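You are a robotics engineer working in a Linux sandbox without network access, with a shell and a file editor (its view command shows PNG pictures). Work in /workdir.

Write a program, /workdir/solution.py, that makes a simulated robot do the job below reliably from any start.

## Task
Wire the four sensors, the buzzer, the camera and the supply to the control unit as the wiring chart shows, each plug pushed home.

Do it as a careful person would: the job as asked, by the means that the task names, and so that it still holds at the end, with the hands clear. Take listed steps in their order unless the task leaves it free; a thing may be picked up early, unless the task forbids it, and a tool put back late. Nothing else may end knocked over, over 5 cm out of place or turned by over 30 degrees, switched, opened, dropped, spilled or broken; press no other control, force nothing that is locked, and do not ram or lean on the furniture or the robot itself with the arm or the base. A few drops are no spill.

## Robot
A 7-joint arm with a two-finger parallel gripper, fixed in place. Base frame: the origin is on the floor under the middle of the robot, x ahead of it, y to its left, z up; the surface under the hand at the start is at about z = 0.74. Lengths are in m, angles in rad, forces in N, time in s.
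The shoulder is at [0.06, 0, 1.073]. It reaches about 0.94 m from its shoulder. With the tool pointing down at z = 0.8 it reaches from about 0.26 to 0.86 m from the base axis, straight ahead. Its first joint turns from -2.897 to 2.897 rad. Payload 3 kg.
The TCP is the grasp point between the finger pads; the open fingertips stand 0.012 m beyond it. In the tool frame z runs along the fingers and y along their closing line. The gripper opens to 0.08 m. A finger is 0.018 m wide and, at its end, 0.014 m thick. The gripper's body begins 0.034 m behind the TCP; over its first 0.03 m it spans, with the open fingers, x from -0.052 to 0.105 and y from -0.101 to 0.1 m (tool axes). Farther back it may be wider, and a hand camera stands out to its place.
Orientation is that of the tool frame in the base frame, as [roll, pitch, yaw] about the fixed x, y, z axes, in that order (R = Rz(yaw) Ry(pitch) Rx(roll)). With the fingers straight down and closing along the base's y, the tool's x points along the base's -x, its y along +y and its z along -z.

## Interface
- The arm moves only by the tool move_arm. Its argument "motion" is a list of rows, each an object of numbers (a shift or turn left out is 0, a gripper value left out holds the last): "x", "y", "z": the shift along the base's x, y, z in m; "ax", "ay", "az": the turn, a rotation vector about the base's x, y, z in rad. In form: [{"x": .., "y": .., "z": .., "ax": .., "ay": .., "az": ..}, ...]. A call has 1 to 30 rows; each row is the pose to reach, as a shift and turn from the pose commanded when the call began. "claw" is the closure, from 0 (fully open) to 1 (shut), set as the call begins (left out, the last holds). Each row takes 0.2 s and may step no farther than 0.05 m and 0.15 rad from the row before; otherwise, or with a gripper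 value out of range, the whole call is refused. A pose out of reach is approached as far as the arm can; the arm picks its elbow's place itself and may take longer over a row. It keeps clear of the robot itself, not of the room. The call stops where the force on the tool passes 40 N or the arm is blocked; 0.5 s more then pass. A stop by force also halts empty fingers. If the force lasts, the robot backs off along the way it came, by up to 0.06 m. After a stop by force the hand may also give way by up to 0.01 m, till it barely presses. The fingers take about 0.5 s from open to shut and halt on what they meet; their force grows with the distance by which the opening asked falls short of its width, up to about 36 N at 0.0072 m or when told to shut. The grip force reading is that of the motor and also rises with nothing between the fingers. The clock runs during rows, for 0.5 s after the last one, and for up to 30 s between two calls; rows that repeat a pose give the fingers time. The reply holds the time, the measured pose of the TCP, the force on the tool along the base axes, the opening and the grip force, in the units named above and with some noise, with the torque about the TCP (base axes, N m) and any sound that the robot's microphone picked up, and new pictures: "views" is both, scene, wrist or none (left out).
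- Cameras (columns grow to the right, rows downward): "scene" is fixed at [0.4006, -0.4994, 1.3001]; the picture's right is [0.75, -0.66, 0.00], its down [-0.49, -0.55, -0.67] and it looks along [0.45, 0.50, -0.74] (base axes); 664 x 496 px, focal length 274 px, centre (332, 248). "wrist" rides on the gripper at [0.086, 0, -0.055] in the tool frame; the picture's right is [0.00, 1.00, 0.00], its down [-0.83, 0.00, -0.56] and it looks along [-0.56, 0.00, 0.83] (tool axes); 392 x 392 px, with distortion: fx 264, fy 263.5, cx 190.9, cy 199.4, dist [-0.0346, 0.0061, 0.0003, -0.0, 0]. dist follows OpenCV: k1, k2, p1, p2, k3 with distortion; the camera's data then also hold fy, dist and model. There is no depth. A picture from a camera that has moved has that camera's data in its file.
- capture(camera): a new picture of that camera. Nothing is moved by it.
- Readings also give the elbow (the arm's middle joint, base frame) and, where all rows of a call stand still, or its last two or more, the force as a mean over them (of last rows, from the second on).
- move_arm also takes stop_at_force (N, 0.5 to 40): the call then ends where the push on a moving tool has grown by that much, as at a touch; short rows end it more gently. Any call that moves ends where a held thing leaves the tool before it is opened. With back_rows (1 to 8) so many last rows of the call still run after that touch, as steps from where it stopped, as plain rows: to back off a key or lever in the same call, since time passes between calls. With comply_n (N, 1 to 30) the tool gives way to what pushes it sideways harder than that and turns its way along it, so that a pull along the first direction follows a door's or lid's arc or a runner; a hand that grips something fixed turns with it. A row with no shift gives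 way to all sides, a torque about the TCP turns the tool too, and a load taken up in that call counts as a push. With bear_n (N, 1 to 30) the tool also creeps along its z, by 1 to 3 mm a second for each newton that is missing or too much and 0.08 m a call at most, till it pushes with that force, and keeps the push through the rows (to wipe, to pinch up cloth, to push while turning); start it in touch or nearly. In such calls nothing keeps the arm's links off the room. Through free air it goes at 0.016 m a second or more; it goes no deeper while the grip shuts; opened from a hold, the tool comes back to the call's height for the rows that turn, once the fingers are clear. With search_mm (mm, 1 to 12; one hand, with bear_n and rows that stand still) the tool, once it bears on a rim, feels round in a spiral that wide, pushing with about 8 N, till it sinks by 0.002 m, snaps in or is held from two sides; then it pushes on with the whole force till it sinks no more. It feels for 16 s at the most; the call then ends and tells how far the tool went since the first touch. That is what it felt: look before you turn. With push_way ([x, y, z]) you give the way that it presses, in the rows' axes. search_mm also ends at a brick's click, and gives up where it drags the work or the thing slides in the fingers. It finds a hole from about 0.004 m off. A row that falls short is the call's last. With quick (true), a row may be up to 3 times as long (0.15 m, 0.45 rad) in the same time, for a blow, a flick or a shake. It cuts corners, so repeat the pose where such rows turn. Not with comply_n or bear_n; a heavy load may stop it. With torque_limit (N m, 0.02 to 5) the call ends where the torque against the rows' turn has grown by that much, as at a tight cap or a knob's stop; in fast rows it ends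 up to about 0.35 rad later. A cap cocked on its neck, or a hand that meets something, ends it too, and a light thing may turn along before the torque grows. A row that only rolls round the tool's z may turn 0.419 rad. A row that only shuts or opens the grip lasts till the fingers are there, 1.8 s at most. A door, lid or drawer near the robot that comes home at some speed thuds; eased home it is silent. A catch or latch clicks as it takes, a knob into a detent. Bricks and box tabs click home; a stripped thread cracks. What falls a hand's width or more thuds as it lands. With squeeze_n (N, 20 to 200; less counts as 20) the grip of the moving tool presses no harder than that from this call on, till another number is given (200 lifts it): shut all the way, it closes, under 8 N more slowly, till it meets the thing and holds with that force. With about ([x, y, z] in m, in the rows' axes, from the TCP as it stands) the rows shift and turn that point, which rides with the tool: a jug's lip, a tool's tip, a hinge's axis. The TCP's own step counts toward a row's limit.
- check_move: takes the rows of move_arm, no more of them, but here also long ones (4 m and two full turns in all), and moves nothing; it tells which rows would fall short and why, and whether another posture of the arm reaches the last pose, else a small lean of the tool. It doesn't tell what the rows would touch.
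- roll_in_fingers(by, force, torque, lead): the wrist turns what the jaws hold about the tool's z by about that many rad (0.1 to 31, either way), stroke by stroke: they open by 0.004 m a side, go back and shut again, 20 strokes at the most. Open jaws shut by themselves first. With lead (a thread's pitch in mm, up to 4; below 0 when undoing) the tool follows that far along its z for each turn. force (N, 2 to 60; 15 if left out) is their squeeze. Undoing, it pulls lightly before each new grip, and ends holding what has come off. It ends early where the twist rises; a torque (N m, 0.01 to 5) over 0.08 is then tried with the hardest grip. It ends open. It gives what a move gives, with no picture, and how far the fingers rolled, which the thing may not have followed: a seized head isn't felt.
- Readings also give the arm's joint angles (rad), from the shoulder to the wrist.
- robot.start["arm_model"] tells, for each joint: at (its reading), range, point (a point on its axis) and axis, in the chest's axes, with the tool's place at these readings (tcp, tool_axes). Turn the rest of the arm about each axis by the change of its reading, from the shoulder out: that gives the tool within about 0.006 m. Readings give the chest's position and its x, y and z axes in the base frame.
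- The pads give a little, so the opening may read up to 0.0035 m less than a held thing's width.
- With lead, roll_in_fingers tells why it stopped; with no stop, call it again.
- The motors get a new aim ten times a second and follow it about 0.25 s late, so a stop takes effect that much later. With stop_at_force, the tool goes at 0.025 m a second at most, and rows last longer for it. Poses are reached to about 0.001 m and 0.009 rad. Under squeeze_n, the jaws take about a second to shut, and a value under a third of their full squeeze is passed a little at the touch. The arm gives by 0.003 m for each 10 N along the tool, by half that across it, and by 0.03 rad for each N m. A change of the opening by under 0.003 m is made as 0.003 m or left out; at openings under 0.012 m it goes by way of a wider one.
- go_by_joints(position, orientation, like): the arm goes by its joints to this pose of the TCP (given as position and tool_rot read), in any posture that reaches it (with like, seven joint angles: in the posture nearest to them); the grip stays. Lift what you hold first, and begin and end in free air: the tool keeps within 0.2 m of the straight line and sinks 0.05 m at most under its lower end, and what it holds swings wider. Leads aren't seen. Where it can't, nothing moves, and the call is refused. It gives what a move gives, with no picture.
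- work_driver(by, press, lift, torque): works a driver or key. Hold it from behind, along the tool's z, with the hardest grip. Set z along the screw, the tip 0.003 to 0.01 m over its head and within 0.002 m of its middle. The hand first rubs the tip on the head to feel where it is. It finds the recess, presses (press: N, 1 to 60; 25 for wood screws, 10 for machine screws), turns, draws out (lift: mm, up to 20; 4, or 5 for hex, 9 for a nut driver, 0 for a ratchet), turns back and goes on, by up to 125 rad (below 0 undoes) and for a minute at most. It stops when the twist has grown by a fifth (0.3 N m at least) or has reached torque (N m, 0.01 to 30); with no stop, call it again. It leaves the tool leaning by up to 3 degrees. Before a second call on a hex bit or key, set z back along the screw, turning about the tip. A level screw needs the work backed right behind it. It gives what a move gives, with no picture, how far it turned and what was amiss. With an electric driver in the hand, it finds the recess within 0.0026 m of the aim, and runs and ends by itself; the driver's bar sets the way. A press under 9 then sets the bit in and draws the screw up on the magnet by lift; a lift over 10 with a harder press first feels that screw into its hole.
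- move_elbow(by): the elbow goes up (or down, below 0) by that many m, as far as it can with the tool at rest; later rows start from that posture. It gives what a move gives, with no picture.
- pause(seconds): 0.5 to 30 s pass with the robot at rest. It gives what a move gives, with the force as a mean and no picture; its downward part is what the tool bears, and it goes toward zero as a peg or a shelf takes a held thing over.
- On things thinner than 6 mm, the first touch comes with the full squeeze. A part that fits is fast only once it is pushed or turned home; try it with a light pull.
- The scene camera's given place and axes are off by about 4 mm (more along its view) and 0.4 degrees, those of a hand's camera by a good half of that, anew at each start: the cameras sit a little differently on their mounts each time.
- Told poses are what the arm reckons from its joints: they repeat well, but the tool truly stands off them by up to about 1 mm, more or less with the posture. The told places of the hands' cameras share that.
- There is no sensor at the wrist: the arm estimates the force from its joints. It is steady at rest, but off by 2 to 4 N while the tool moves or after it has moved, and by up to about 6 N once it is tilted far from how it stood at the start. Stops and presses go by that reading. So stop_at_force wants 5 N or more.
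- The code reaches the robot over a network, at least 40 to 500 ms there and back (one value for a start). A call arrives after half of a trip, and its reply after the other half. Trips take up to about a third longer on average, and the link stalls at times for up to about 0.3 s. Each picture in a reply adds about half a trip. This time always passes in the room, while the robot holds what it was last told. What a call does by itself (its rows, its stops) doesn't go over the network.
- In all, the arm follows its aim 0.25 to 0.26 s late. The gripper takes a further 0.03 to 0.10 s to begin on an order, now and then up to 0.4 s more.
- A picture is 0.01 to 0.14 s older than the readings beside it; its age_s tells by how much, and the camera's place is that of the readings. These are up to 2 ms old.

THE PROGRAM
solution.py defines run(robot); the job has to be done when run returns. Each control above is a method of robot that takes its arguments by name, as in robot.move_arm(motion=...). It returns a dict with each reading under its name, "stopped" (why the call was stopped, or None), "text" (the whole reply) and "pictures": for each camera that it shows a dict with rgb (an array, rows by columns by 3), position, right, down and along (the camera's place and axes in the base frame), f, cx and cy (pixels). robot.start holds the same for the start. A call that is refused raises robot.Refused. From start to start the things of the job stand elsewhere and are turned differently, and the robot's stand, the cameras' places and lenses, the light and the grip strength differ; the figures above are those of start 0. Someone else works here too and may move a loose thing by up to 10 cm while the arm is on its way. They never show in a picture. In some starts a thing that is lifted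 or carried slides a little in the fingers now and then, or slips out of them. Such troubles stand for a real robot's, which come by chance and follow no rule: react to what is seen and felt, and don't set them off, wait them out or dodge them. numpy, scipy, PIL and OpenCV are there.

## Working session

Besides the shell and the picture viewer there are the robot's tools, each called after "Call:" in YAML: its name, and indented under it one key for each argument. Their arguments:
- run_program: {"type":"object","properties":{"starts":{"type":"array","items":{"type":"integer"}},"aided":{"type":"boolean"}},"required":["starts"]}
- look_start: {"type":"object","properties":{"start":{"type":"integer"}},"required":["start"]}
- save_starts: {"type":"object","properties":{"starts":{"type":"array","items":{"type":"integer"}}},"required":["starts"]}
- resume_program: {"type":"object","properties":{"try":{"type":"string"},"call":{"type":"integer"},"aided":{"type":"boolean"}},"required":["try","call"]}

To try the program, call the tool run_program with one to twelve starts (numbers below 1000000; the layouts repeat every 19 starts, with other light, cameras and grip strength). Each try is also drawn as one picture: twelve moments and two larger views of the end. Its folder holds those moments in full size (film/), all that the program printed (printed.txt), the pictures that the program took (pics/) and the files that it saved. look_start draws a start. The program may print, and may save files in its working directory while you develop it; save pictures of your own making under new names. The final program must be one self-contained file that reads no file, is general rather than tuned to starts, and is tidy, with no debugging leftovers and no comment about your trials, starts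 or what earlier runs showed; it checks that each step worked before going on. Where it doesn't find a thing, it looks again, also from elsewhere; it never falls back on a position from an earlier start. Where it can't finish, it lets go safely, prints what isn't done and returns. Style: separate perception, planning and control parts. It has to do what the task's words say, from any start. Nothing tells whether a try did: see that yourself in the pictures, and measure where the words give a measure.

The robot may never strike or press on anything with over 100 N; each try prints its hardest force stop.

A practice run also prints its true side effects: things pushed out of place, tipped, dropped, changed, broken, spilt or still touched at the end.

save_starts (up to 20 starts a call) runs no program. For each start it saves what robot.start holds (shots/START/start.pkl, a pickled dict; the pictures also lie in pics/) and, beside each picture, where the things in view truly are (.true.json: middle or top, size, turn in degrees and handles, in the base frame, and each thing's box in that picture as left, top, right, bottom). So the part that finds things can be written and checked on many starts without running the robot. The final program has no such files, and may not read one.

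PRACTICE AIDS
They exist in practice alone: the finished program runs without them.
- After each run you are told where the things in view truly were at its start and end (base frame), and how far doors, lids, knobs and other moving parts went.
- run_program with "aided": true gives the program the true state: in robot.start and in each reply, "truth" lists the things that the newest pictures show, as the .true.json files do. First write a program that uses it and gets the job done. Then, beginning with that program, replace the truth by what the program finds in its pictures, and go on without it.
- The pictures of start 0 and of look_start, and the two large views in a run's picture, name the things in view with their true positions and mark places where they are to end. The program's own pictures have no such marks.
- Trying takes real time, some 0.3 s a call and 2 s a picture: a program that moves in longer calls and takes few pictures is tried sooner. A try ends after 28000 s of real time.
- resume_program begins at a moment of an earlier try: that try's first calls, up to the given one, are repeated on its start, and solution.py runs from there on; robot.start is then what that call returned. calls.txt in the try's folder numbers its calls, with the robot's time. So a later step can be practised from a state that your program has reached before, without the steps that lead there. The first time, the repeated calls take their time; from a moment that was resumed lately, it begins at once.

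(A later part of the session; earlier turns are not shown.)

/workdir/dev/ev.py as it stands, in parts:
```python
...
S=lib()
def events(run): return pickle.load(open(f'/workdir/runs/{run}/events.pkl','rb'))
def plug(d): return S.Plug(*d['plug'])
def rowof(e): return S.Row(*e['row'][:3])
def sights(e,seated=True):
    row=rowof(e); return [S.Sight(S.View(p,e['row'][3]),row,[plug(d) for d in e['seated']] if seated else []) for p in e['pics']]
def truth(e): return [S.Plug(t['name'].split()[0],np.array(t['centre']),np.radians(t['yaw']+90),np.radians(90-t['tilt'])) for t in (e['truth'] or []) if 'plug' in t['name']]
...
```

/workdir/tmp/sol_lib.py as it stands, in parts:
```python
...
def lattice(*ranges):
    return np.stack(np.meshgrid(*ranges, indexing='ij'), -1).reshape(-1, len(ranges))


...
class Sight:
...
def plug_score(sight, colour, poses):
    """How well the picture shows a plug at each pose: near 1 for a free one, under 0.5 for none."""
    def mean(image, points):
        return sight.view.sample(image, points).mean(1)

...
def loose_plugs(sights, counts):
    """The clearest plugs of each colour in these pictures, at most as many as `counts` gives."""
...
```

```bash
cd /workdir; tail -qn1 runs/010_start*/log.txt; grep -v " ev " runs/010_start0/log.txt | cut -c1-150 | sed -n 1,45p; python3 dev/ev.py 1.1 4 010_start0:-1 010_start6:-1 010_start2:-1 010_start5:-1
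```

```text
real time 242 cpu 27
real time 448 cpu 39
real time 434 cpu 40
real time 243 cpu 27
PULL blue (352,-215,12.0) 0.057000000000000245
  #19 t51 21 {'claw': 0.8} (352,-216,26.5) w16.1 F [-2.1, -0.4, -0.2]   
  #20 t53 5 {'stop_at_force': 6} (352,-215,11.4) w16.1 F [-1.3, 0.4, 1.8]   stopped in row 5: the force on the tool changed by as much as was asked; t
  #21 t54 2 {} (352,-216,12.7) w16.1 F [-2.1, 0.4, 1.0]   
  #22 t55 3 {'claw': 1.0} (352,-216,12.7) w3.1 F [-2.1, 0.2, 1.1]   
 reach True 0.4061560162649421
  #24 t57 6 {} (409,-215,16.0) w3.1 F [0.3, -2.0, 1.4]   
  #25 t58 3 {'claw': 0.8} (409,-215,16.0) w16.1 F [-1.3, -0.3, 0.7]   
  #26 t60 6 {} (410,-215,109.6) w16.1 F [-0.9, 0.1, 0.2]   
PULL black (367,279,12.0) 0.049700136980306425
  #29 t69 21 {'claw': 0.8} (366,279,28.0) w15.6 F [-1.4, -1.1, 1.1]   
  #30 t71 5 {'stop_at_force': 6} (367,280,8.4) w15.6 F [-0.9, 0.0, 1.7]   
  #31 t72 2 {} (367,279,9.4) w15.6 F [-1.3, 0.1, 1.2]   
  #32 t73 3 {'claw': 1.0} (367,279,9.3) w2.9 F [-1.0, 0.1, 1.4]   
 reach True 0.3662994650141279
  #34 t75 6 {} (416,279,16.3) w2.9 F [-1.4, 1.3, 0.5]   
  #35 t76 3 {'claw': 0.8} (416,279,16.3) w15.9 F [-1.5, 1.6, 0.8]   
  #36 t78 6 {} (417,279,110.2) w15.9 F [-0.3, -1.5, 1.4]   
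PULL black (330,219,12.0) 0.0862999998122354
  #39 t86 17 {'claw': 0.8} (330,219,26.5) w15.9 F [-0.2, 0.2, 0.9]   
  #40 t88 5 {'stop_at_force': 6} (330,220,11.7) w15.9 F [-2.3, -1.3, 1.6]   stopped in row 5: the force on the tool passed its limit at 40 N (the read
  #41 t89 2 {} (330,220,12.6) w15.9 F [-2.0, -2.0, 2.0]   
  #42 t90 3 {'claw': 1.0} (330,220,12.6) w3.1 F [-1.7, -1.5, 1.8]   
 reach True 0.33409791629540087
  #44 t92 8 {} (417,220,16.4) w3.1 F [0.4, 0.1, -1.1]   
  #45 t94 3 {'claw': 0.8} (417,220,16.4) w16.1 F [0.2, 0.2, -0.9]   
  #46 t95 6 {} (417,220,56.9) w16.1 F [-3.1, -0.2, 0.5]   
  #47 t96 4 {} (417,220,57.7) w16.1 F [-2.6, -0.6, 0.9]   
   unreachable
   unreachable
   unreachable
   unreachable
PULL red (276,-127,12.0) 0.14249945153895205
  #52 t97 22 {'claw': 0.8} (416,218,57.9) w16.1 F [-0.7, 0.5, 1.9]   
  #53 t102 22 {'stop_at_force': 6} (376,118,44.2) w16.1 F [-0.9, 0.3, 0.4]   
  #54 t107 22 {'stop_at_force': 6} (334,18,29.6) w16.1 F [-2.2, -0.7, 0.4]   
  #55 t112 22 {'stop_at_force': 6} (295,-82,15.5) w16.1 F [-2.7, 0.6, -0.7]   
  #56 t114 11 {'stop_at_force': 6} (283,-108,11.8) w16.1 F [-0.5, -0.4, 0.5]   stopped in row 7: the force on the tool changed by as much as was asked
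  #57 t115 3 {} (284,-108,12.6) w16.1 F [-0.9, -0.1, 0.8]   
  #58 t117 3 {'claw': 1.0} (284,-108,12.6) w0.0 F [-0.8, -0.2, 1.0]   
 reach True 0.3450264482099611
  #60 t120 13 {} (418,-127,16.2) w0.0 F [-0.5, 0.4, 0.2]   
  #61 t121 3 {'claw': 0.8} (418,-127,16.2) w16.1 F [-0.6, 0.4, 0.3]   
  #62 t123 6 {} (418,-127,110.0) w16.1 F [0.6, -0.6, 2.7]   
PULL yellow (258,15,12.0) 0.15669965726758783
```

View /workdir/tmp/a.png

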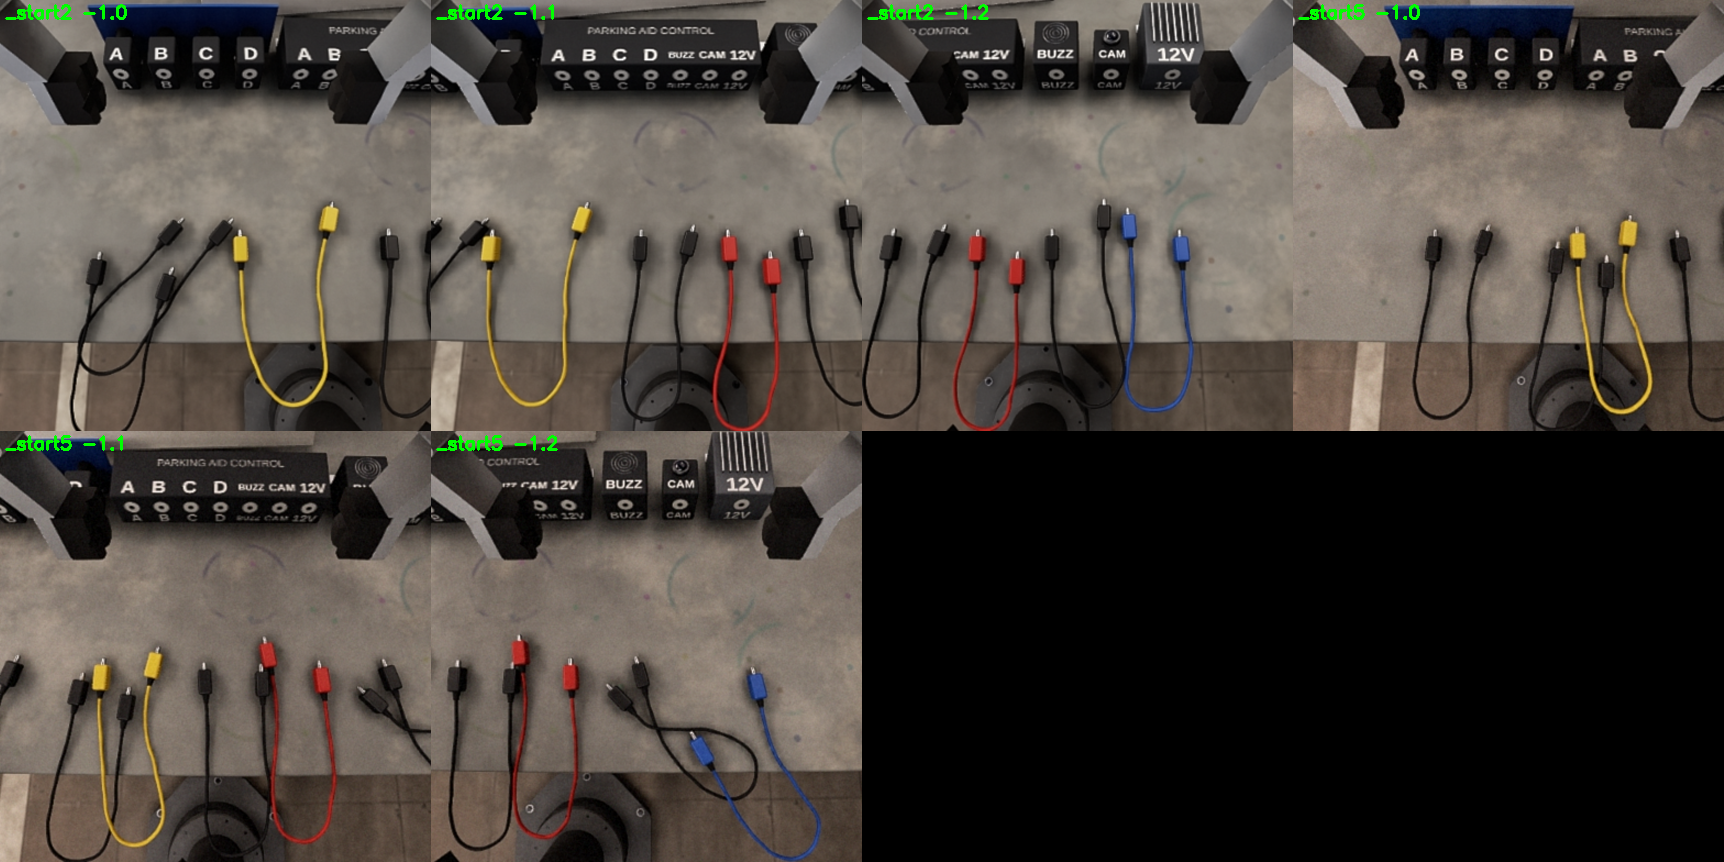

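```bash
cd /workdir && for s in 2 6; do echo == $s; grep -n "stopped" runs/009_start$s/log.txt | grep -v "it sank" | cut -c1-190 | head -24; done; grep -n -A9 "#142 " runs/009_start6/log.txt | cut -c1-220; grep -c . runs/009_start6/log.txt; grep "bear_n" runs/009_start6/log.txt | cut -c1-140 | tail -8
```

```text
== 2
170:  #312 t815 5 {'stop_at_force': 7} (53,195,39.7) w25.5 F [-2.2, -1.1, 3.7]   stopped in row 3: the force on the tool changed by as much as was asked; the commanded pose now lies on the r
181:  #333 t857 5 {'stop_at_force': 7} (53,194,40.0) w26.3 F [-1.4, -0.4, 3.0]   stopped in row 3: the force on the tool changed by as much as was asked; the commanded pose now lies on the r
192:  #354 t899 5 {'stop_at_force': 7} (53,194,39.4) w26.5 F [0.0, -2.7, 3.3]   stopped in row 3: the force on the tool changed by as much as was asked; the commanded pose now lies on the ro
203:  #375 t941 5 {'stop_at_force': 7} (52,193,38.8) w26.4 F [-2.3, -3.1, 4.2]   stopped in row 3: the force on the tool changed by as much as was asked; the commanded pose now lies on the r
216:  #398 t989 11 {'stop_at_force': 9} (53,192,30.0) w15.1 F [0.1, 0.0, -4.4]   stopped in row 1: the force on the tool changed by as much as was asked; the commanded pose now lies on the r
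217:  #399 t990 7 {'stop_at_force': 9} (53,192,31.1) w15.1 F [-0.5, -2.5, -6.2]   stopped in row 1: the force on the tool changed by as much as was asked; the commanded pose now lies on the 
220:  #402 t996 6 {'stop_at_force': 12} (53,192,31.8) w21.9 F [0.9, 0.9, -7.7]   stopped in row 2: the force on the tool changed by as much as was asked; the commanded pose now lies on the r
222:  #405 t1000 6 {'claw': 0.0} (90,240,145.3) w80.0 F [1.6, -1.7, -7.6]   stopped in row 5: the force on the tool passed its limit at 58 N (the readings are from after the stop); the c
223:  #407 t1003 5 {'claw': 0.0} (105,150,162.5) w76.8 F [-1.7, 2.1, -8.6]   stopped in row 4: the force on the tool passed its limit at 62 N (the readings are from after the stop); the c
224:  #409 t1005 8 {'claw': 0.0} (105,115,157.5) w78.8 F [-3.8, 8.1, -11.4]   stopped in row 3: the force on the tool passed its limit at 49 N (the readings are from after the stop); the c
225:  #411 t1007 11 {'claw': 0.0} (103,79,158.4) w75.9 F [0.3, -1.9, 0.8] pop  stopped in row 3: the force on the tool passed its limit at 51 N (the readings are from after the stop); the c
236:  #424 t1056 15 {'stop_at_force': 9} (34,-231,73.8) w15.1 F [-4.0, 2.5, -0.1]   stopped in row 13: the force on the tool changed by as much as was asked; the commanded pose now lies on t
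302:  #530 t1348 6 {'stop_at_force': 9} (118,114,20.7) w15.3 F [-0.2, -1.8, -0.9]   stopped in row 6: the force on the tool changed by as much as was asked; the commanded pose now lies on th
== 6
205:  #385 t835 16 {'stop_at_force': 9} (109,-259,73.2) w16.0 F [4.8, -4.8, -3.4]   stopped in row 4: the force on the tool changed by as much as was asked; the commanded pose now lies on th
236:  #434 t929 5 {'stop_at_force': 7} (144,105,31.6) w21.3 F [-1.1, -0.6, 4.1]   stopped in row 3: the force on the tool changed by as much as was asked; the commanded pose now lies on the 
247:  #455 t964 5 {'stop_at_force': 7} (154,103,32.2) w20.9 F [1.4, -1.9, 1.5]   stopped in row 3: the force on the tool changed by as much as was asked; the commanded pose now lies on the r
262:  #478 t992 5 {'stop_at_force': 7} (143,104,31.2) w20.7 F [-1.6, -1.2, 6.5]   stopped in row 3: the force on the tool changed by as much as was asked; the commanded pose now lies on the 
277:  #501 t1020 5 {'stop_at_force': 7} (144,103,31.7) w20.7 F [-0.4, -1.6, 3.2]   stopped in row 3: the force on the tool changed by as much as was asked; the commanded pose now lies on the
292:  #524 t1048 5 {'stop_at_force': 7} (144,103,31.2) w20.6 F [-0.4, -1.7, 6.1]   stopped in row 3: the force on the tool changed by as much as was asked; the commanded pose now lies on the
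303:  #545 t1083 5 {'stop_at_force': 7} (154,104,30.1) w21.3 F [-1.1, -1.9, 2.3]   stopped in row 3: the force on the tool changed by as much as was asked; the commanded pose now lies on the
314:  #566 t1120 5 {'stop_at_force': 7} (152,103,30.1) w20.9 F [-1.4, -1.5, 4.3]   stopped in row 3: the force on the tool changed by as much as was asked; the commanded pose now lies on the
325:  #587 t1155 5 {'stop_at_force': 7} (149,102,30.3) w20.6 F [-0.1, -0.6, 4.4]   stopped in row 4: the force on the tool passed its limit at 40 N (the readings are from after the stop); th
66:  #142 t290 2 {'bear_n': 30, 'search_mm': 5} (23,288,44.6) w15.0 F [5.1, -0.1, -0.7]  [0.0062, -0.0017, 0.0013] stopped in row 2: it sank and bears again, or is held from two sides; the commanded pose is now the measu
67-  #143 t292 5 {} (42,290,43.3) w15.0 F [1.2, -0.8, 0.4]   
68-  #144 t299 6 {'stop_at_force': 9} (116,291,21.3) w15.0 F [0.2, 3.2, 7.2]   
69-  #145 t301 3 {'claw': 0.73} (116,291,22.0) w21.9 F [0.1, 0.3, 1.7]   
70-  #146 t306 6 {'stop_at_force': 12} (116,290,106.2) w21.9 F [0.4, 0.2, -0.2]   
71-  #147 t306 2 {} (116,290,110.1) w21.9 F [0.5, -0.7, 1.2]   
72- ev 12 overhead #155 4
73- ev 13 overhead #163 4
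74-  partner {'total': [72.7, 72.7, 71.9, 67.5, 9.6], 'stayed': [1.0, 1.0, 1.0, 1.0, 0.0], 'costs': [[30.0, 30.0, 30.0, 30.0, 30.0, 5.0], [30.0, 30.0, 1.9, 30.0, 30.0, 30.0], [30.0, 1.9, 30.0, 30.0, 30.0, 30.0], [30.0, 3
75-STEP sensor B black(77,301,8.0) h15 p0 s0.61 [T0 e1.1,1.2,-1.7 dh-0 tp10]
329
  #209 t438 2 {'bear_n': 30, 'search_mm': 5} (22,234,44.9) w15.0 F [-2.6, 0.1, -0.3] snap [0.0082, -0.0007, 0.0014] stopped in row 2: it san
  #240 t499 2 {'bear_n': 30, 'search_mm': 5} (22,37,45.2) w15.0 F [-0.9, -1.6, -0.1] snap [0.0077, -0.0005, 0.0013] stopped in row 2: it san
  #265 t563 2 {'bear_n': 30, 'search_mm': 5} (21,-1,44.4) w15.0 F [-0.9, -1.9, 1.7] snap [0.0079, -0.0006, 0.0013] stopped in row 2: it sank
  #289 t628 2 {'bear_n': 30, 'search_mm': 5} (23,179,44.5) w15.0 F [-1.5, -0.6, -0.1] snap [0.0077, -0.0007, 0.0012] stopped in row 2: it sa
  #314 t686 2 {'bear_n': 30, 'search_mm': 5} (20,-337,46.0) w15.0 F [-1.1, -2.4, -1.3] snap [0.0074, -0.0003, 0.0007] stopped in row 2: it s
  #338 t737 2 {'bear_n': 30, 'search_mm': 5} (20,-115,44.1) w15.0 F [1.0, -0.3, 0.5] snap [0.0075, -0.0004, 0.0011] stopped in row 2: it san
  #363 t794 2 {'bear_n': 30, 'search_mm': 5} (24,-188,45.2) w15.0 F [-3.2, -0.9, 0.5] snap [0.0078, -0.0004, 0.0016] stopped in row 2: it sa
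  #411 t901 2 {'bear_n': 30, 'search_mm': 5} (25,-40,46.7) w15.0 F [-2.4, -0.3, 1.0] snap [0.0082, -0.0024, 0.0018] stopped in row 2: it san
```

```bash
cd /workdir && python3 dev/ev.py 0.9 5 009_start2:3.01,6.12,9.01,12.12,15.12,18.12,20.23,22.23,24.23,26.23; grep "STEP\| ev .*over" runs/009_start2/log.txt | cut -c1-60 | head -34 | tr '\n' '|'
```

```text
 ev 0 overhead #20 4| ev 1 overhead #28 4|STEP sensor D black(109,9,8.0) h6 p0 s0.78 [T4 e-0.6,-0.0,1.| ev 3 overhead #53 4| ev 4 overhead #59 3|STEP unit D black(98,-37,8.0) h-50 p0 s0.80 [T5 e-0.2,-0.7,1| ev 6 overhead #83 4| ev 7 overhead #87 2|STEP sensor B black(40,291,8.0) h-5 p0 s0.69 [T2 e-0.6,-0.7,| ev 9 overhead #113 4| ev 10 overhead #117 2|STEP unit B black(43,241,8.0) h-1 p0 s0.68 [T3 e-0.1,-0.6,1.| ev 12 overhead #142 4| ev 13 overhead #146 2|STEP unit C black(109,-232,8.5) h16 p-2 s0.84 [T7 e-0.9,0.3,| ev 15 overhead #171 4| ev 16 overhead #177 3|STEP sensor C black(116,-182,10.0) h-68 p-3 s0.78 [T6 e0.2,-| ev 18 overhead #201 4|STEP buzzer blue(52,-337,8.0) h7 p0 s0.90 [T9 e-0.9,-0.2,1.1| ev 20 overhead #226 4|STEP unit BUZZ blue(52,-281,8.0) h-46 p0 s0.91 [T8 e-0.1,-0.| ev 22 overhead #251 4|STEP unit 12V red(117,-92,8.0) h4 p0 s0.75| ev 24 overhead #276 4|STEP supply red(81,-169,8.0) h-21 p0 s0.77| ev 26 overhead #301 4|STEP unit CAM yellow(52,194,8.0) h-1 p0 s0.76| ev 28 overhead #322 4|STEP unit CAM yellow(52,193,8.0) h-1 p0 s0.75| ev 30 overhead #343 4|STEP unit CAM yellow(52,193,8.0) h0 p0 s0.76| ev 32 overhead #364 4|STEP unit CAM yellow(52,193,8.0) h0 p0 s0.76|
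```

View /workdir/tmp/a.png

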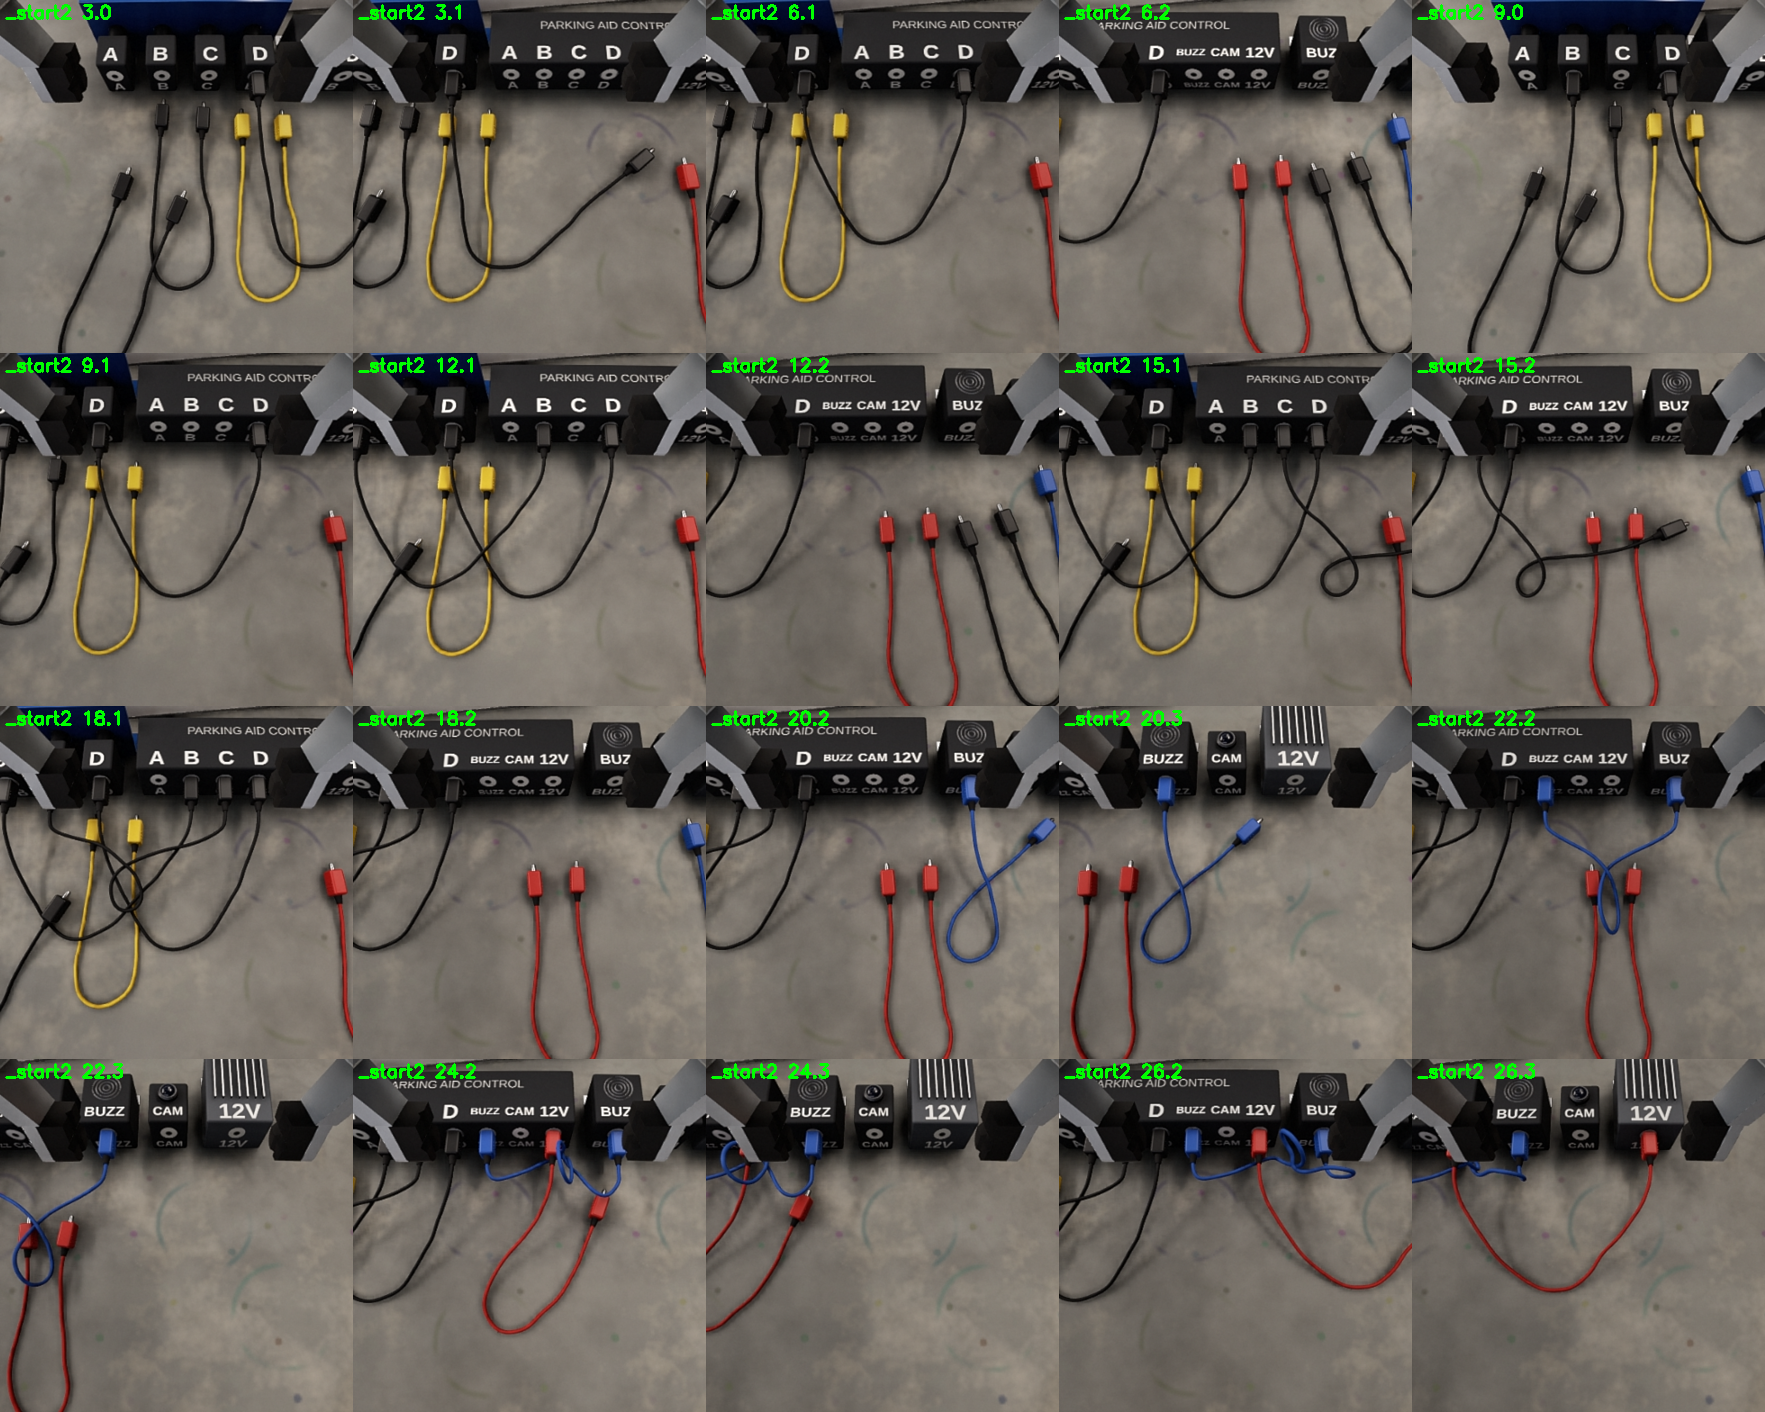

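```bash
cd /workdir && cat > tmp/t8.py <<'E'
import sys,time; sys.path.insert(0,'dev')
from ev import *
np.set_printoptions(precision=1,suppress=True,linewidth=150)
R=[]
for run in ['009_start0','009_start2','009_start6']:
    for k,e in enumerate(events(run)[:30 if run!='009_start0' else 13]):
        if e['kind']!='around': continue
        p=[plug(v['plug']) for t,v in e['notes'] if t=='close'][0]; row=rowof(e)
        T=[t for t in truth(e) if np.linalg.norm(t.middle-p.middle)<0.006]
        si=sights(e); flat=S.replace(p,middle=np.r_[p.middle[:2],row.table+0.008],pitch=0)
        def best(z,pitch):
            q=np.r_[p.middle[:2],row.table+z,p.heading,np.radians(pitch)]
            P=q+S.lattice(np.arange(-3,4)*5e-4,np.arange(-3,4)*5e-4,[0],[-.02,0,.02],[0])
            return np.mean([S.plug_score(s,p.colour,P) for s in si],0).max()
        print(run[-1],k,p.colour[:3],'true z %.1f p %.0f'%(1000*(T[0].middle[2]-row.table),-np.degrees(T[0].pitch)) if T else 'true ?       ',' z:',np.array([best(z,0) for z in (.006,.008,.010,.012)])*100,' p:',np.array([best(0.008+abs(a)*0.00025,a) for a in (-12,-8,-4,0,4,8)])*100)
E
python3 tmp/t8.py
```

```text
0 2 bla true z 7.6 p -0  z: [73.6 81.6 77.8 70.6]  p: [72.4 78.4 80.8 81.6 80.2 71.6]
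0 5 bla true z 7.6 p -0  z: [75.1 84.1 79.3 66.5]  p: [73.7 82.  84.5 84.1 81.7 73.8]
0 8 bla true z 7.6 p -0  z: [74.7 81.6 78.2 68.7]  p: [73.7 79.8 81.8 81.6 79.  73.7]
0 11 bla true z 9.6 p -7  z: [58.6 70.  73.  64.1]  p: [69.7 72.7 73.1 70.  67.7 60.8]
2 2 bla true z 6.9 p -0  z: [68.8 78.6 76.3 67.4]  p: [68.1 75.9 79.2 78.6 78.8 69.6]
2 5 bla true z 6.9 p -0  z: [72.9 82.1 75.4 62.8]  p: [68.1 76.6 80.1 82.1 79.6 66.8]
2 8 bla true z 6.9 p -0  z: [68.3 77.9 74.3 63.8]  p: [68.8 75.8 77.4 77.9 76.8 67. ]
2 11 bla true z 6.9 p -0  z: [57.3 70.5 69.8 59.9]  p: [60.  67.  70.7 70.5 72.9 60.4]
2 14 bla true z 6.9 p -0  z: [75.2 83.1 78.1 65.9]  p: [72.2 80.6 83.5 83.1 79.5 70.2]
2 17 bla true z 8.9 p -7  z: [55.9 68.8 71.7 61.8]  p: [67.7 73.9 72.7 68.8 66.3 60.1]
2 19 blu true z 6.9 p -0  z: [82.7 95.2 90.4 73.6]  p: [82.2 91.8 94.4 95.2 91.9 81.1]
2 21 blu true z 6.9 p -0  z: [78.8 93.2 90.3 72.2]  p: [80.9 90.  93.9 93.2 91.1 80. ]
2 23 red true ?         z: [71.2 79.3 74.  60. ]  p: [68.8 73.5 78.8 79.3 77.6 65.3]
2 25 red true ?         z: [69.6 77.  71.7 59. ]  p: [66.8 73.9 75.2 77.  74.4 67.3]
2 27 yel true ?         z: [65.9 77.2 74.1 60.4]  p: [64.3 70.4 77.5 77.2 75.6 70.6]
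2 29 yel true ?         z: [66.8 76.8 74.4 61.3]  p: [65.  70.8 76.7 76.8 75.3 69.5]
6 2 bla true z 7.7 p -0  z: [74.2 76.5 73.5 65.1]  p: [71.3 76.6 77.  76.5 75.2 65.1]
6 5 bla true z 7.7 p -0  z: [70.5 75.9 73.5 65.1]  p: [69.7 74.3 76.6 75.9 75.1 65.2]
6 8 bla true z 7.7 p -0  z: [69.9 74.4 71.7 63.4]  p: [69.  73.4 74.5 74.4 72.9 63.2]
6 11 bla true z 7.7 p -0  z: [67.2 74.7 69.8 59.8]  p: [63.8 70.  73.  74.7 73.6 66.9]
6 14 bla true z 9.7 p -10  z: [52.7 63.4 69.3 65.1]  p: [71.2 71.3 68.6 63.4 63.3 56.5]
6 17 bla true z 7.7 p -0  z: [65.6 71.6 70.7 62.7]  p: [64.9 71.1 71.7 71.6 72.6 62.5]
6 20 bla true z 7.7 p -0  z: [73.2 76.9 74.7 65.8]  p: [69.4 74.9 77.6 76.9 77.2 67.1]
6 22 bla true z 7.7 p -0  z: [74.4 76.8 74.7 65.3]  p: [71.1 76.8 76.6 76.8 75.9 65.8]
6 24 bla true z 7.7 p -2  z: [69.6 77.5 72.9 64.2]  p: [70.7 75.7 77.7 77.5 75.7 63. ]
6 26 red true ?         z: [85.1 91.8 84.2 69.1]  p: [80.4 88.6 91.1 91.8 87.6 74.8]
6 28 red true ?         z: [82.1 91.1 85.9 70.5]  p: [82.9 89.7 92.1 91.1 87.5 77.1]
```

```bash
cd /workdir && cat > tmp/t9.py <<'E'
import sys,time; sys.path.insert(0,'dev')
from ev import *
for run,k in [('010_start0',0),('010_start2',0),('010_start5',0),('010_start6',0),('010_start2',-1),('010_start5',-1)]:
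    e=events(run)[k]; row=rowof(e); t0=time.time(); si=sights(e); t1=time.time()
    P=S.loose_plugs(si,dict(black=12,blue=4,yellow=4,red=4))
    print(run,k,'%.1f %.1f'%(t1-t0,time.time()-t1),' '.join('%s%.2f'%(p.colour[0:3:2],p.score) for p in P))
E
python3 tmp/t9.py
```

```text
010_start0 0 0.1 13.2 ba0.81 ba0.78 ba0.77 ba0.77 ba0.76 ba0.76 ba0.73 ba0.72 bu0.90 bu0.89 yl0.69 yl0.66 rd0.82 rd0.76
010_start2 0 0.1 13.5 ba0.80 ba0.75 ba0.75 ba0.74 ba0.74 ba0.69 ba0.68 ba0.57 ba0.52 bu0.83 bu0.55 yl0.64 yl0.59 rd0.84 rd0.81
010_start5 0 0.1 13.6 ba0.79 ba0.78 ba0.74 ba0.73 ba0.71 ba0.71 ba0.65 ba0.61 bu0.88 bu0.87 yl0.82 yl0.81 rd0.75 rd0.72
010_start6 0 0.1 13.0 ba0.73 ba0.72 ba0.71 ba0.70 ba0.65 ba0.64 ba0.60 ba0.51 bu0.85 bu0.83 yl0.79 yl0.72 rd0.81 rd0.75
010_start2 -1 0.1 13.2 ba0.80 ba0.79 ba0.77 ba0.77 ba0.75 ba0.73 ba0.70 ba0.59 ba0.52 ba0.51 ba0.46 bu0.91 bu0.89 yl0.84 yl0.80 rd0.87 rd0.87
010_start5 -1 0.1 13.0 ba0.81 ba0.80 ba0.80 ba0.77 ba0.77 ba0.77 ba0.75 ba0.75 ba0.52 bu0.88 bu0.86 yl0.85 yl0.85 rd0.86 rd0.85
```

```bash
cd /workdir; ls; ls parts dev runs; wc -l parts/*; cat parts/00_head.py parts/10_camera.py parts/20_row.py
```

```text
__pycache__
dev
parts
pics
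runs
shots
solution.py
start0
tmp
dev:
base.py
build.sh
cam.py
draw.py
ev.py
sheet.py
trace.py
util.py
x1.py
x2.py
x3.py
x4.py
xbase.py

parts:
00_head.py
10_camera.py
20_row.py
30_plugs.py
40_cords.py
50_grasp.py
55_order.py
60_arm.py
70_eyes.py
80_hands.py
90_job.py

runs:
002_start0
003_start0
005_start7
005_start8
006_start0
007_start12
007_start14
007_start16
007_start2
007_start22
007_start35
007_start37
007_start4
007_start5
007_start6
008_start0
008_start2
008_start6
009_start0
009_start2
009_start6
010_start0
010_start2
010_start5
010_start6
   57 parts/00_head.py
   48 parts/10_camera.py
  131 parts/20_row.py
  223 parts/30_plugs.py
   84 parts/40_cords.py
   93 parts/50_grasp.py
   56 parts/55_order.py
   83 parts/60_arm.py
   64 parts/70_eyes.py
   67 parts/80_hands.py
  113 parts/90_job.py
 1019 total
"""Wire a parking aid: seven leads, fourteen plugs, each pushed home.

Perception finds the row of sockets, the plugs and the run of the cords in the
pictures of the hand camera. Planning chooses the next lead, its plug and the
grip. Control moves the arm and checks each step by sight, feel and sound.
"""
import functools
import itertools
from dataclasses import dataclass, field, replace

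import cv2
import numpy as np
from scipy import ndimage, optimize
from scipy.spatial.transform import Rotation

# ---------------------------------------------------------------------------
# The job and the shapes of its parts (m)
# ---------------------------------------------------------------------------

# The sockets as they stand in their row, with their spacing to the left of its middle.
SOCKETS = {
    'sensor A': 0.345, 'sensor B': 0.290, 'sensor C': 0.235, 'sensor D': 0.180,
    'unit A': 0.114, 'unit B': 0.076, 'unit C': 0.038, 'unit D': 0.0,
    'unit BUZZ': -0.038, 'unit CAM': -0.076, 'unit 12V': -0.114,
    'buzzer': -0.187, 'camera': -0.257, 'supply': -0.336,
}
# The wiring chart: the colour of the lead, its left socket and its right socket.
CHART = [
    ('black', 'sensor A', 'unit A'), ('black', 'sensor B', 'unit B'),
    ('black', 'sensor C', 'unit C'), ('black', 'sensor D', 'unit D'),
    ('blue', 'unit BUZZ', 'buzzer'), ('yellow', 'unit CAM', 'camera'),
    ('red', 'unit 12V', 'supply'),
]
TABLE_Z = 0.74
SOCKET_HEIGHT = 0.034
RING_INNER, RING_OUTER = 0.0032, 0.0096
DEVICE_HEIGHT = 0.056
BODY_HALF_LENGTH, BODY_HALF_WIDTH = 0.015, 0.008
PLUG_HALF_LENGTH = 0.025            # from the middle to the pin's tip, or to where the cord begins
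CORD_LENGTH, CORD_RADIUS = 0.38, 0.002
CAMERA_IN_TOOL = np.array([0.086, 0.0, -0.055])
FINGER_HALF_WIDTH, FINGER_THICKNESS, FINGER_TIP = 0.009, 0.014, 0.012
COLOURS = ('black', 'blue', 'yellow', 'red')
UP = np.array([0.0, 0.0, 1.0])


def ahead(heading):
    return np.array([np.cos(heading), np.sin(heading), 0.0])


def left_of(heading):
    return np.array([-np.sin(heading), np.cos(heading), 0.0])


def wrap(angle):
    return (angle + np.pi) % (2 * np.pi) - np.pi


# ---------------------------------------------------------------------------
# Perception: the camera
# ---------------------------------------------------------------------------

class View:
    """A picture with its camera; `mount` corrects the told place (shift, turn)."""

    def __init__(self, picture, mount=None):
        self.picture = picture
        self.rgb = np.ascontiguousarray(picture['rgb'], np.uint8)
        self.axes = np.array([picture['right'], picture['down'], picture['along']], float)
        self.place = np.array(picture['position'], float)
        if mount is not None:
            self.place = self.place + mount[:3] @ self.axes
            self.axes = Rotation.from_rotvec(mount[3:]).as_matrix() @ self.axes
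        self.matrix = np.array([[picture['f'], 0, picture['cx']],
                                [0, picture.get('fy', picture['f']), picture['cy']],
                                [0, 0, 1.0]])
        self.dist = np.array(picture.get('dist', np.zeros(5)), float)

    def project(self, points):
        local = (np.asarray(points) - self.place) @ self.axes.T
        depth = np.maximum(local[..., 2], 1e-4)
        x, y = local[..., 0] / depth, local[..., 1] / depth
        r2 = np.minimum(x * x + y * y, 3.0)
        gain = 1 + r2 * (self.dist[0] + r2 * self.dist[1])
        skew = 2 * (self.dist[2] * y + self.dist[3] * x)
        return np.stack([self.matrix[0, 0] * (x * (gain + skew) + self.dist[3] * r2) + self.matrix[0, 2],
                         self.matrix[1, 1] * (y * (gain + skew) + self.dist[2] * r2) + self.matrix[1, 2]], -1)

    def on_level(self, pixels, z):
        """Where the rays through these pixels meet the level z."""
        pixels = np.asarray(pixels, float)
        flat = cv2.undistortPoints(pixels.reshape(-1, 1, 2), self.matrix, self.dist).reshape(-1, 2)
        rays = np.c_[flat, np.ones(len(flat))] @ self.axes
        reach = (z - self.place[2]) / np.minimum(rays[:, 2], -0.05)
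        return (self.place + reach[:, None] * rays).reshape(pixels.shape[:-1] + (3,))

    def sample(self, image, points, outside=0.0):
        """The values of an image of this view at a 2-D array of points in the room."""
        pixels = self.project(points).astype(np.float32)
        return cv2.remap(image, pixels[..., 0], pixels[..., 1], cv2.INTER_LINEAR,
                         borderMode=cv2.BORDER_CONSTANT, borderValue=outside)

    def grey(self):
        return cv2.cvtColor(self.rgb, cv2.COLOR_RGB2GRAY).astype(np.float32)


# ---------------------------------------------------------------------------
# Perception: the row of sockets
# ---------------------------------------------------------------------------

@dataclass
class Row:
    """The common front of the devices. `out` runs from it toward the robot, `side` to the left."""
    middle: np.ndarray
    heading: float
    sides: dict = field(default_factory=lambda: dict(SOCKETS))

    @property
    def table(self):
        return self.middle[2] - SOCKET_HEIGHT

    def point(self, out, side, height):
        return (self.middle - out * ahead(self.heading) + side * left_of(self.heading)
                + (height - SOCKET_HEIGHT) * UP)

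    def socket(self, name):
        return self.point(0.0, self.sides[name], SOCKET_HEIGHT)

    def out(self, points):
        return (self.middle[:2] - np.asarray(points)[..., :2]) @ ahead(self.heading)[:2]

    def side(self, points):
        return (np.asarray(points)[..., :2] - self.middle[:2]) @ left_of(self.heading)[:2]


def ring_candidates(view):
    """Places at socket height that look like a light ring on black, with their scores."""
    grey = view.grey()
    rows, columns = grey.shape
    points = view.on_level(np.dstack(np.meshgrid(np.arange(columns), np.arange(rows))),
                           TABLE_Z + SOCKET_HEIGHT)
    pixels = view.project(points).astype(np.float32)
    rise = (view.project(points + 0.01 * UP) - pixels).astype(np.float32) / 0.01
    angles = np.arange(12) * np.pi / 6
    gaze = np.arctan2(view.axes[2, 1], view.axes[2, 0])
    score = np.zeros_like(grey)
    for heading in gaze + np.radians(np.arange(-60, 61, 20)):
        run = (view.project(points + 0.01 * left_of(heading)) - pixels).astype(np.float32) / 0.01

        def circle(radius):
            return np.array([cv2.remap(grey, pixels + run * float(radius * np.cos(a))
                                       + rise * float(radius * np.sin(a)), None, cv2.INTER_LINEAR)
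                             for a in angles])

        ring, around = circle((RING_INNER + RING_OUTER) / 2), circle(RING_OUTER + 0.0035)
        light, dark = ring.mean(0), around.mean(0)
        contrast = light - dark - ring.std(0) - around.std(0) + 0.7 * (light - np.maximum(grey, dark))
        score = np.maximum(score, contrast / (light + dark + 10))
    near = np.linalg.norm(points - view.place, axis=-1) < 0.8
    peaks = (score == ndimage.maximum_filter(score, 7)) & (score > 0.15) & near
    best = np.argsort(-score[peaks])[:40]
    return points[peaks][best], score[peaks][best]


def guess_row(points, weights):
    """The row whose spacing fits the ring candidates best, and how much of it they support."""
    spacing = np.array(list(SOCKETS.values()))
    best, support = None, 0.0
    for first in points:
        for second in points:
            span = first - second
            heading = np.arctan2(-span[0], span[1])
            if not 0.03 < np.linalg.norm(span) < 0.3 or ahead(heading) @ first < 0.3:
                continue
            side, out = (points - first) @ left_of(heading), (points - first) @ ahead(heading)
            miss = np.hypot(side[None, :, None] + spacing[:, None, None] - spacing, 0.7 * out[None, :, None])
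            fits = (weights[None, :, None] * np.exp(-(miss / 0.006) ** 2)).max(1).sum(1)
            if fits.max() > support:
                support = fits.max()
                best = Row(first - spacing[fits.argmax()] * left_of(heading), heading)
    return best, support


def locate_ring(view, row, name, slack=0.008):
    """The pixel at the middle of this socket's ring, or None where no free ring is seen there."""
    pitch = 0.0004
    half = int(0.013 / pitch)
    steps = np.arange(-half - int(slack / pitch), half + int(slack / pitch) + 1) * pitch
    sideways, upward = np.meshgrid(steps, steps)
    centre = row.socket(name)
    patch = view.sample(view.grey(), centre + sideways[..., None] * left_of(row.heading)
                        + upward[..., None] * UP)
    radius = np.hypot(*np.mgrid[-half:half + 1, -half:half + 1]) * pitch
    ring = cv2.GaussianBlur(((radius > RING_INNER) & (radius < RING_OUTER)).astype(np.float32), (0, 0), 1.8)
    match = cv2.matchTemplate(patch, ring, cv2.TM_CCOEFF_NORMED)
    i, j = np.unravel_index(match.argmax(), match.shape)
    if match[i, j] < 0.9 or not (0 < i < len(match) - 1 and 0 < j < len(match) - 1):
        return None

    def summit(a, b, c):
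        return 0.5 * (a - c) / (a - 2 * b + c)

    up = steps[half + i] + pitch * summit(*match[i - 1:i + 2, j])
    side = steps[half + j] + pitch * summit(*match[i, j - 1:j + 2])
    return view.project(centre + side * left_of(row.heading) + up * UP)


def adjust_row(pictures, row, mount):
    """Fit the row, each socket and the camera's mount to the rings in these pictures.

    Returns the row, the mount and the names of the sockets that were seen.
    """
    names = list(SOCKETS)
    sightings = []
    for picture in pictures:
        view = View(picture, mount)
        rings = {name: locate_ring(view, row, name) for name in names}
        sightings.append({name: pixel for name, pixel in rings.items() if pixel is not None})
    spacing = np.array(list(SOCKETS.values()))

    def unpack(x):
        return Row(x[:3], x[3], dict(zip(names, spacing + x[10:]))), x[4:10]

    def misfit(x):
        trial, trial_mount = unpack(x)
        parts = [(x[2:3] - TABLE_Z - SOCKET_HEIGHT) / 0.003, x[4:7] / 0.003, x[7:10] / 0.006, x[10:] / 0.001]
        for picture, rings in zip(pictures, sightings):
            if rings:
                seen = View(picture, trial_mount).project([trial.socket(name) for name in rings])
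                parts.append(((seen - np.array(list(rings.values()))) / 0.4).ravel())
        return np.concatenate(parts)

    start = np.r_[row.middle, row.heading, mount, np.zeros(len(names))]
    fit = optimize.least_squares(misfit, start, loss='soft_l1', x_scale=0.001)
    return (*unpack(fit.x), {name for rings in sightings for name in rings})
```

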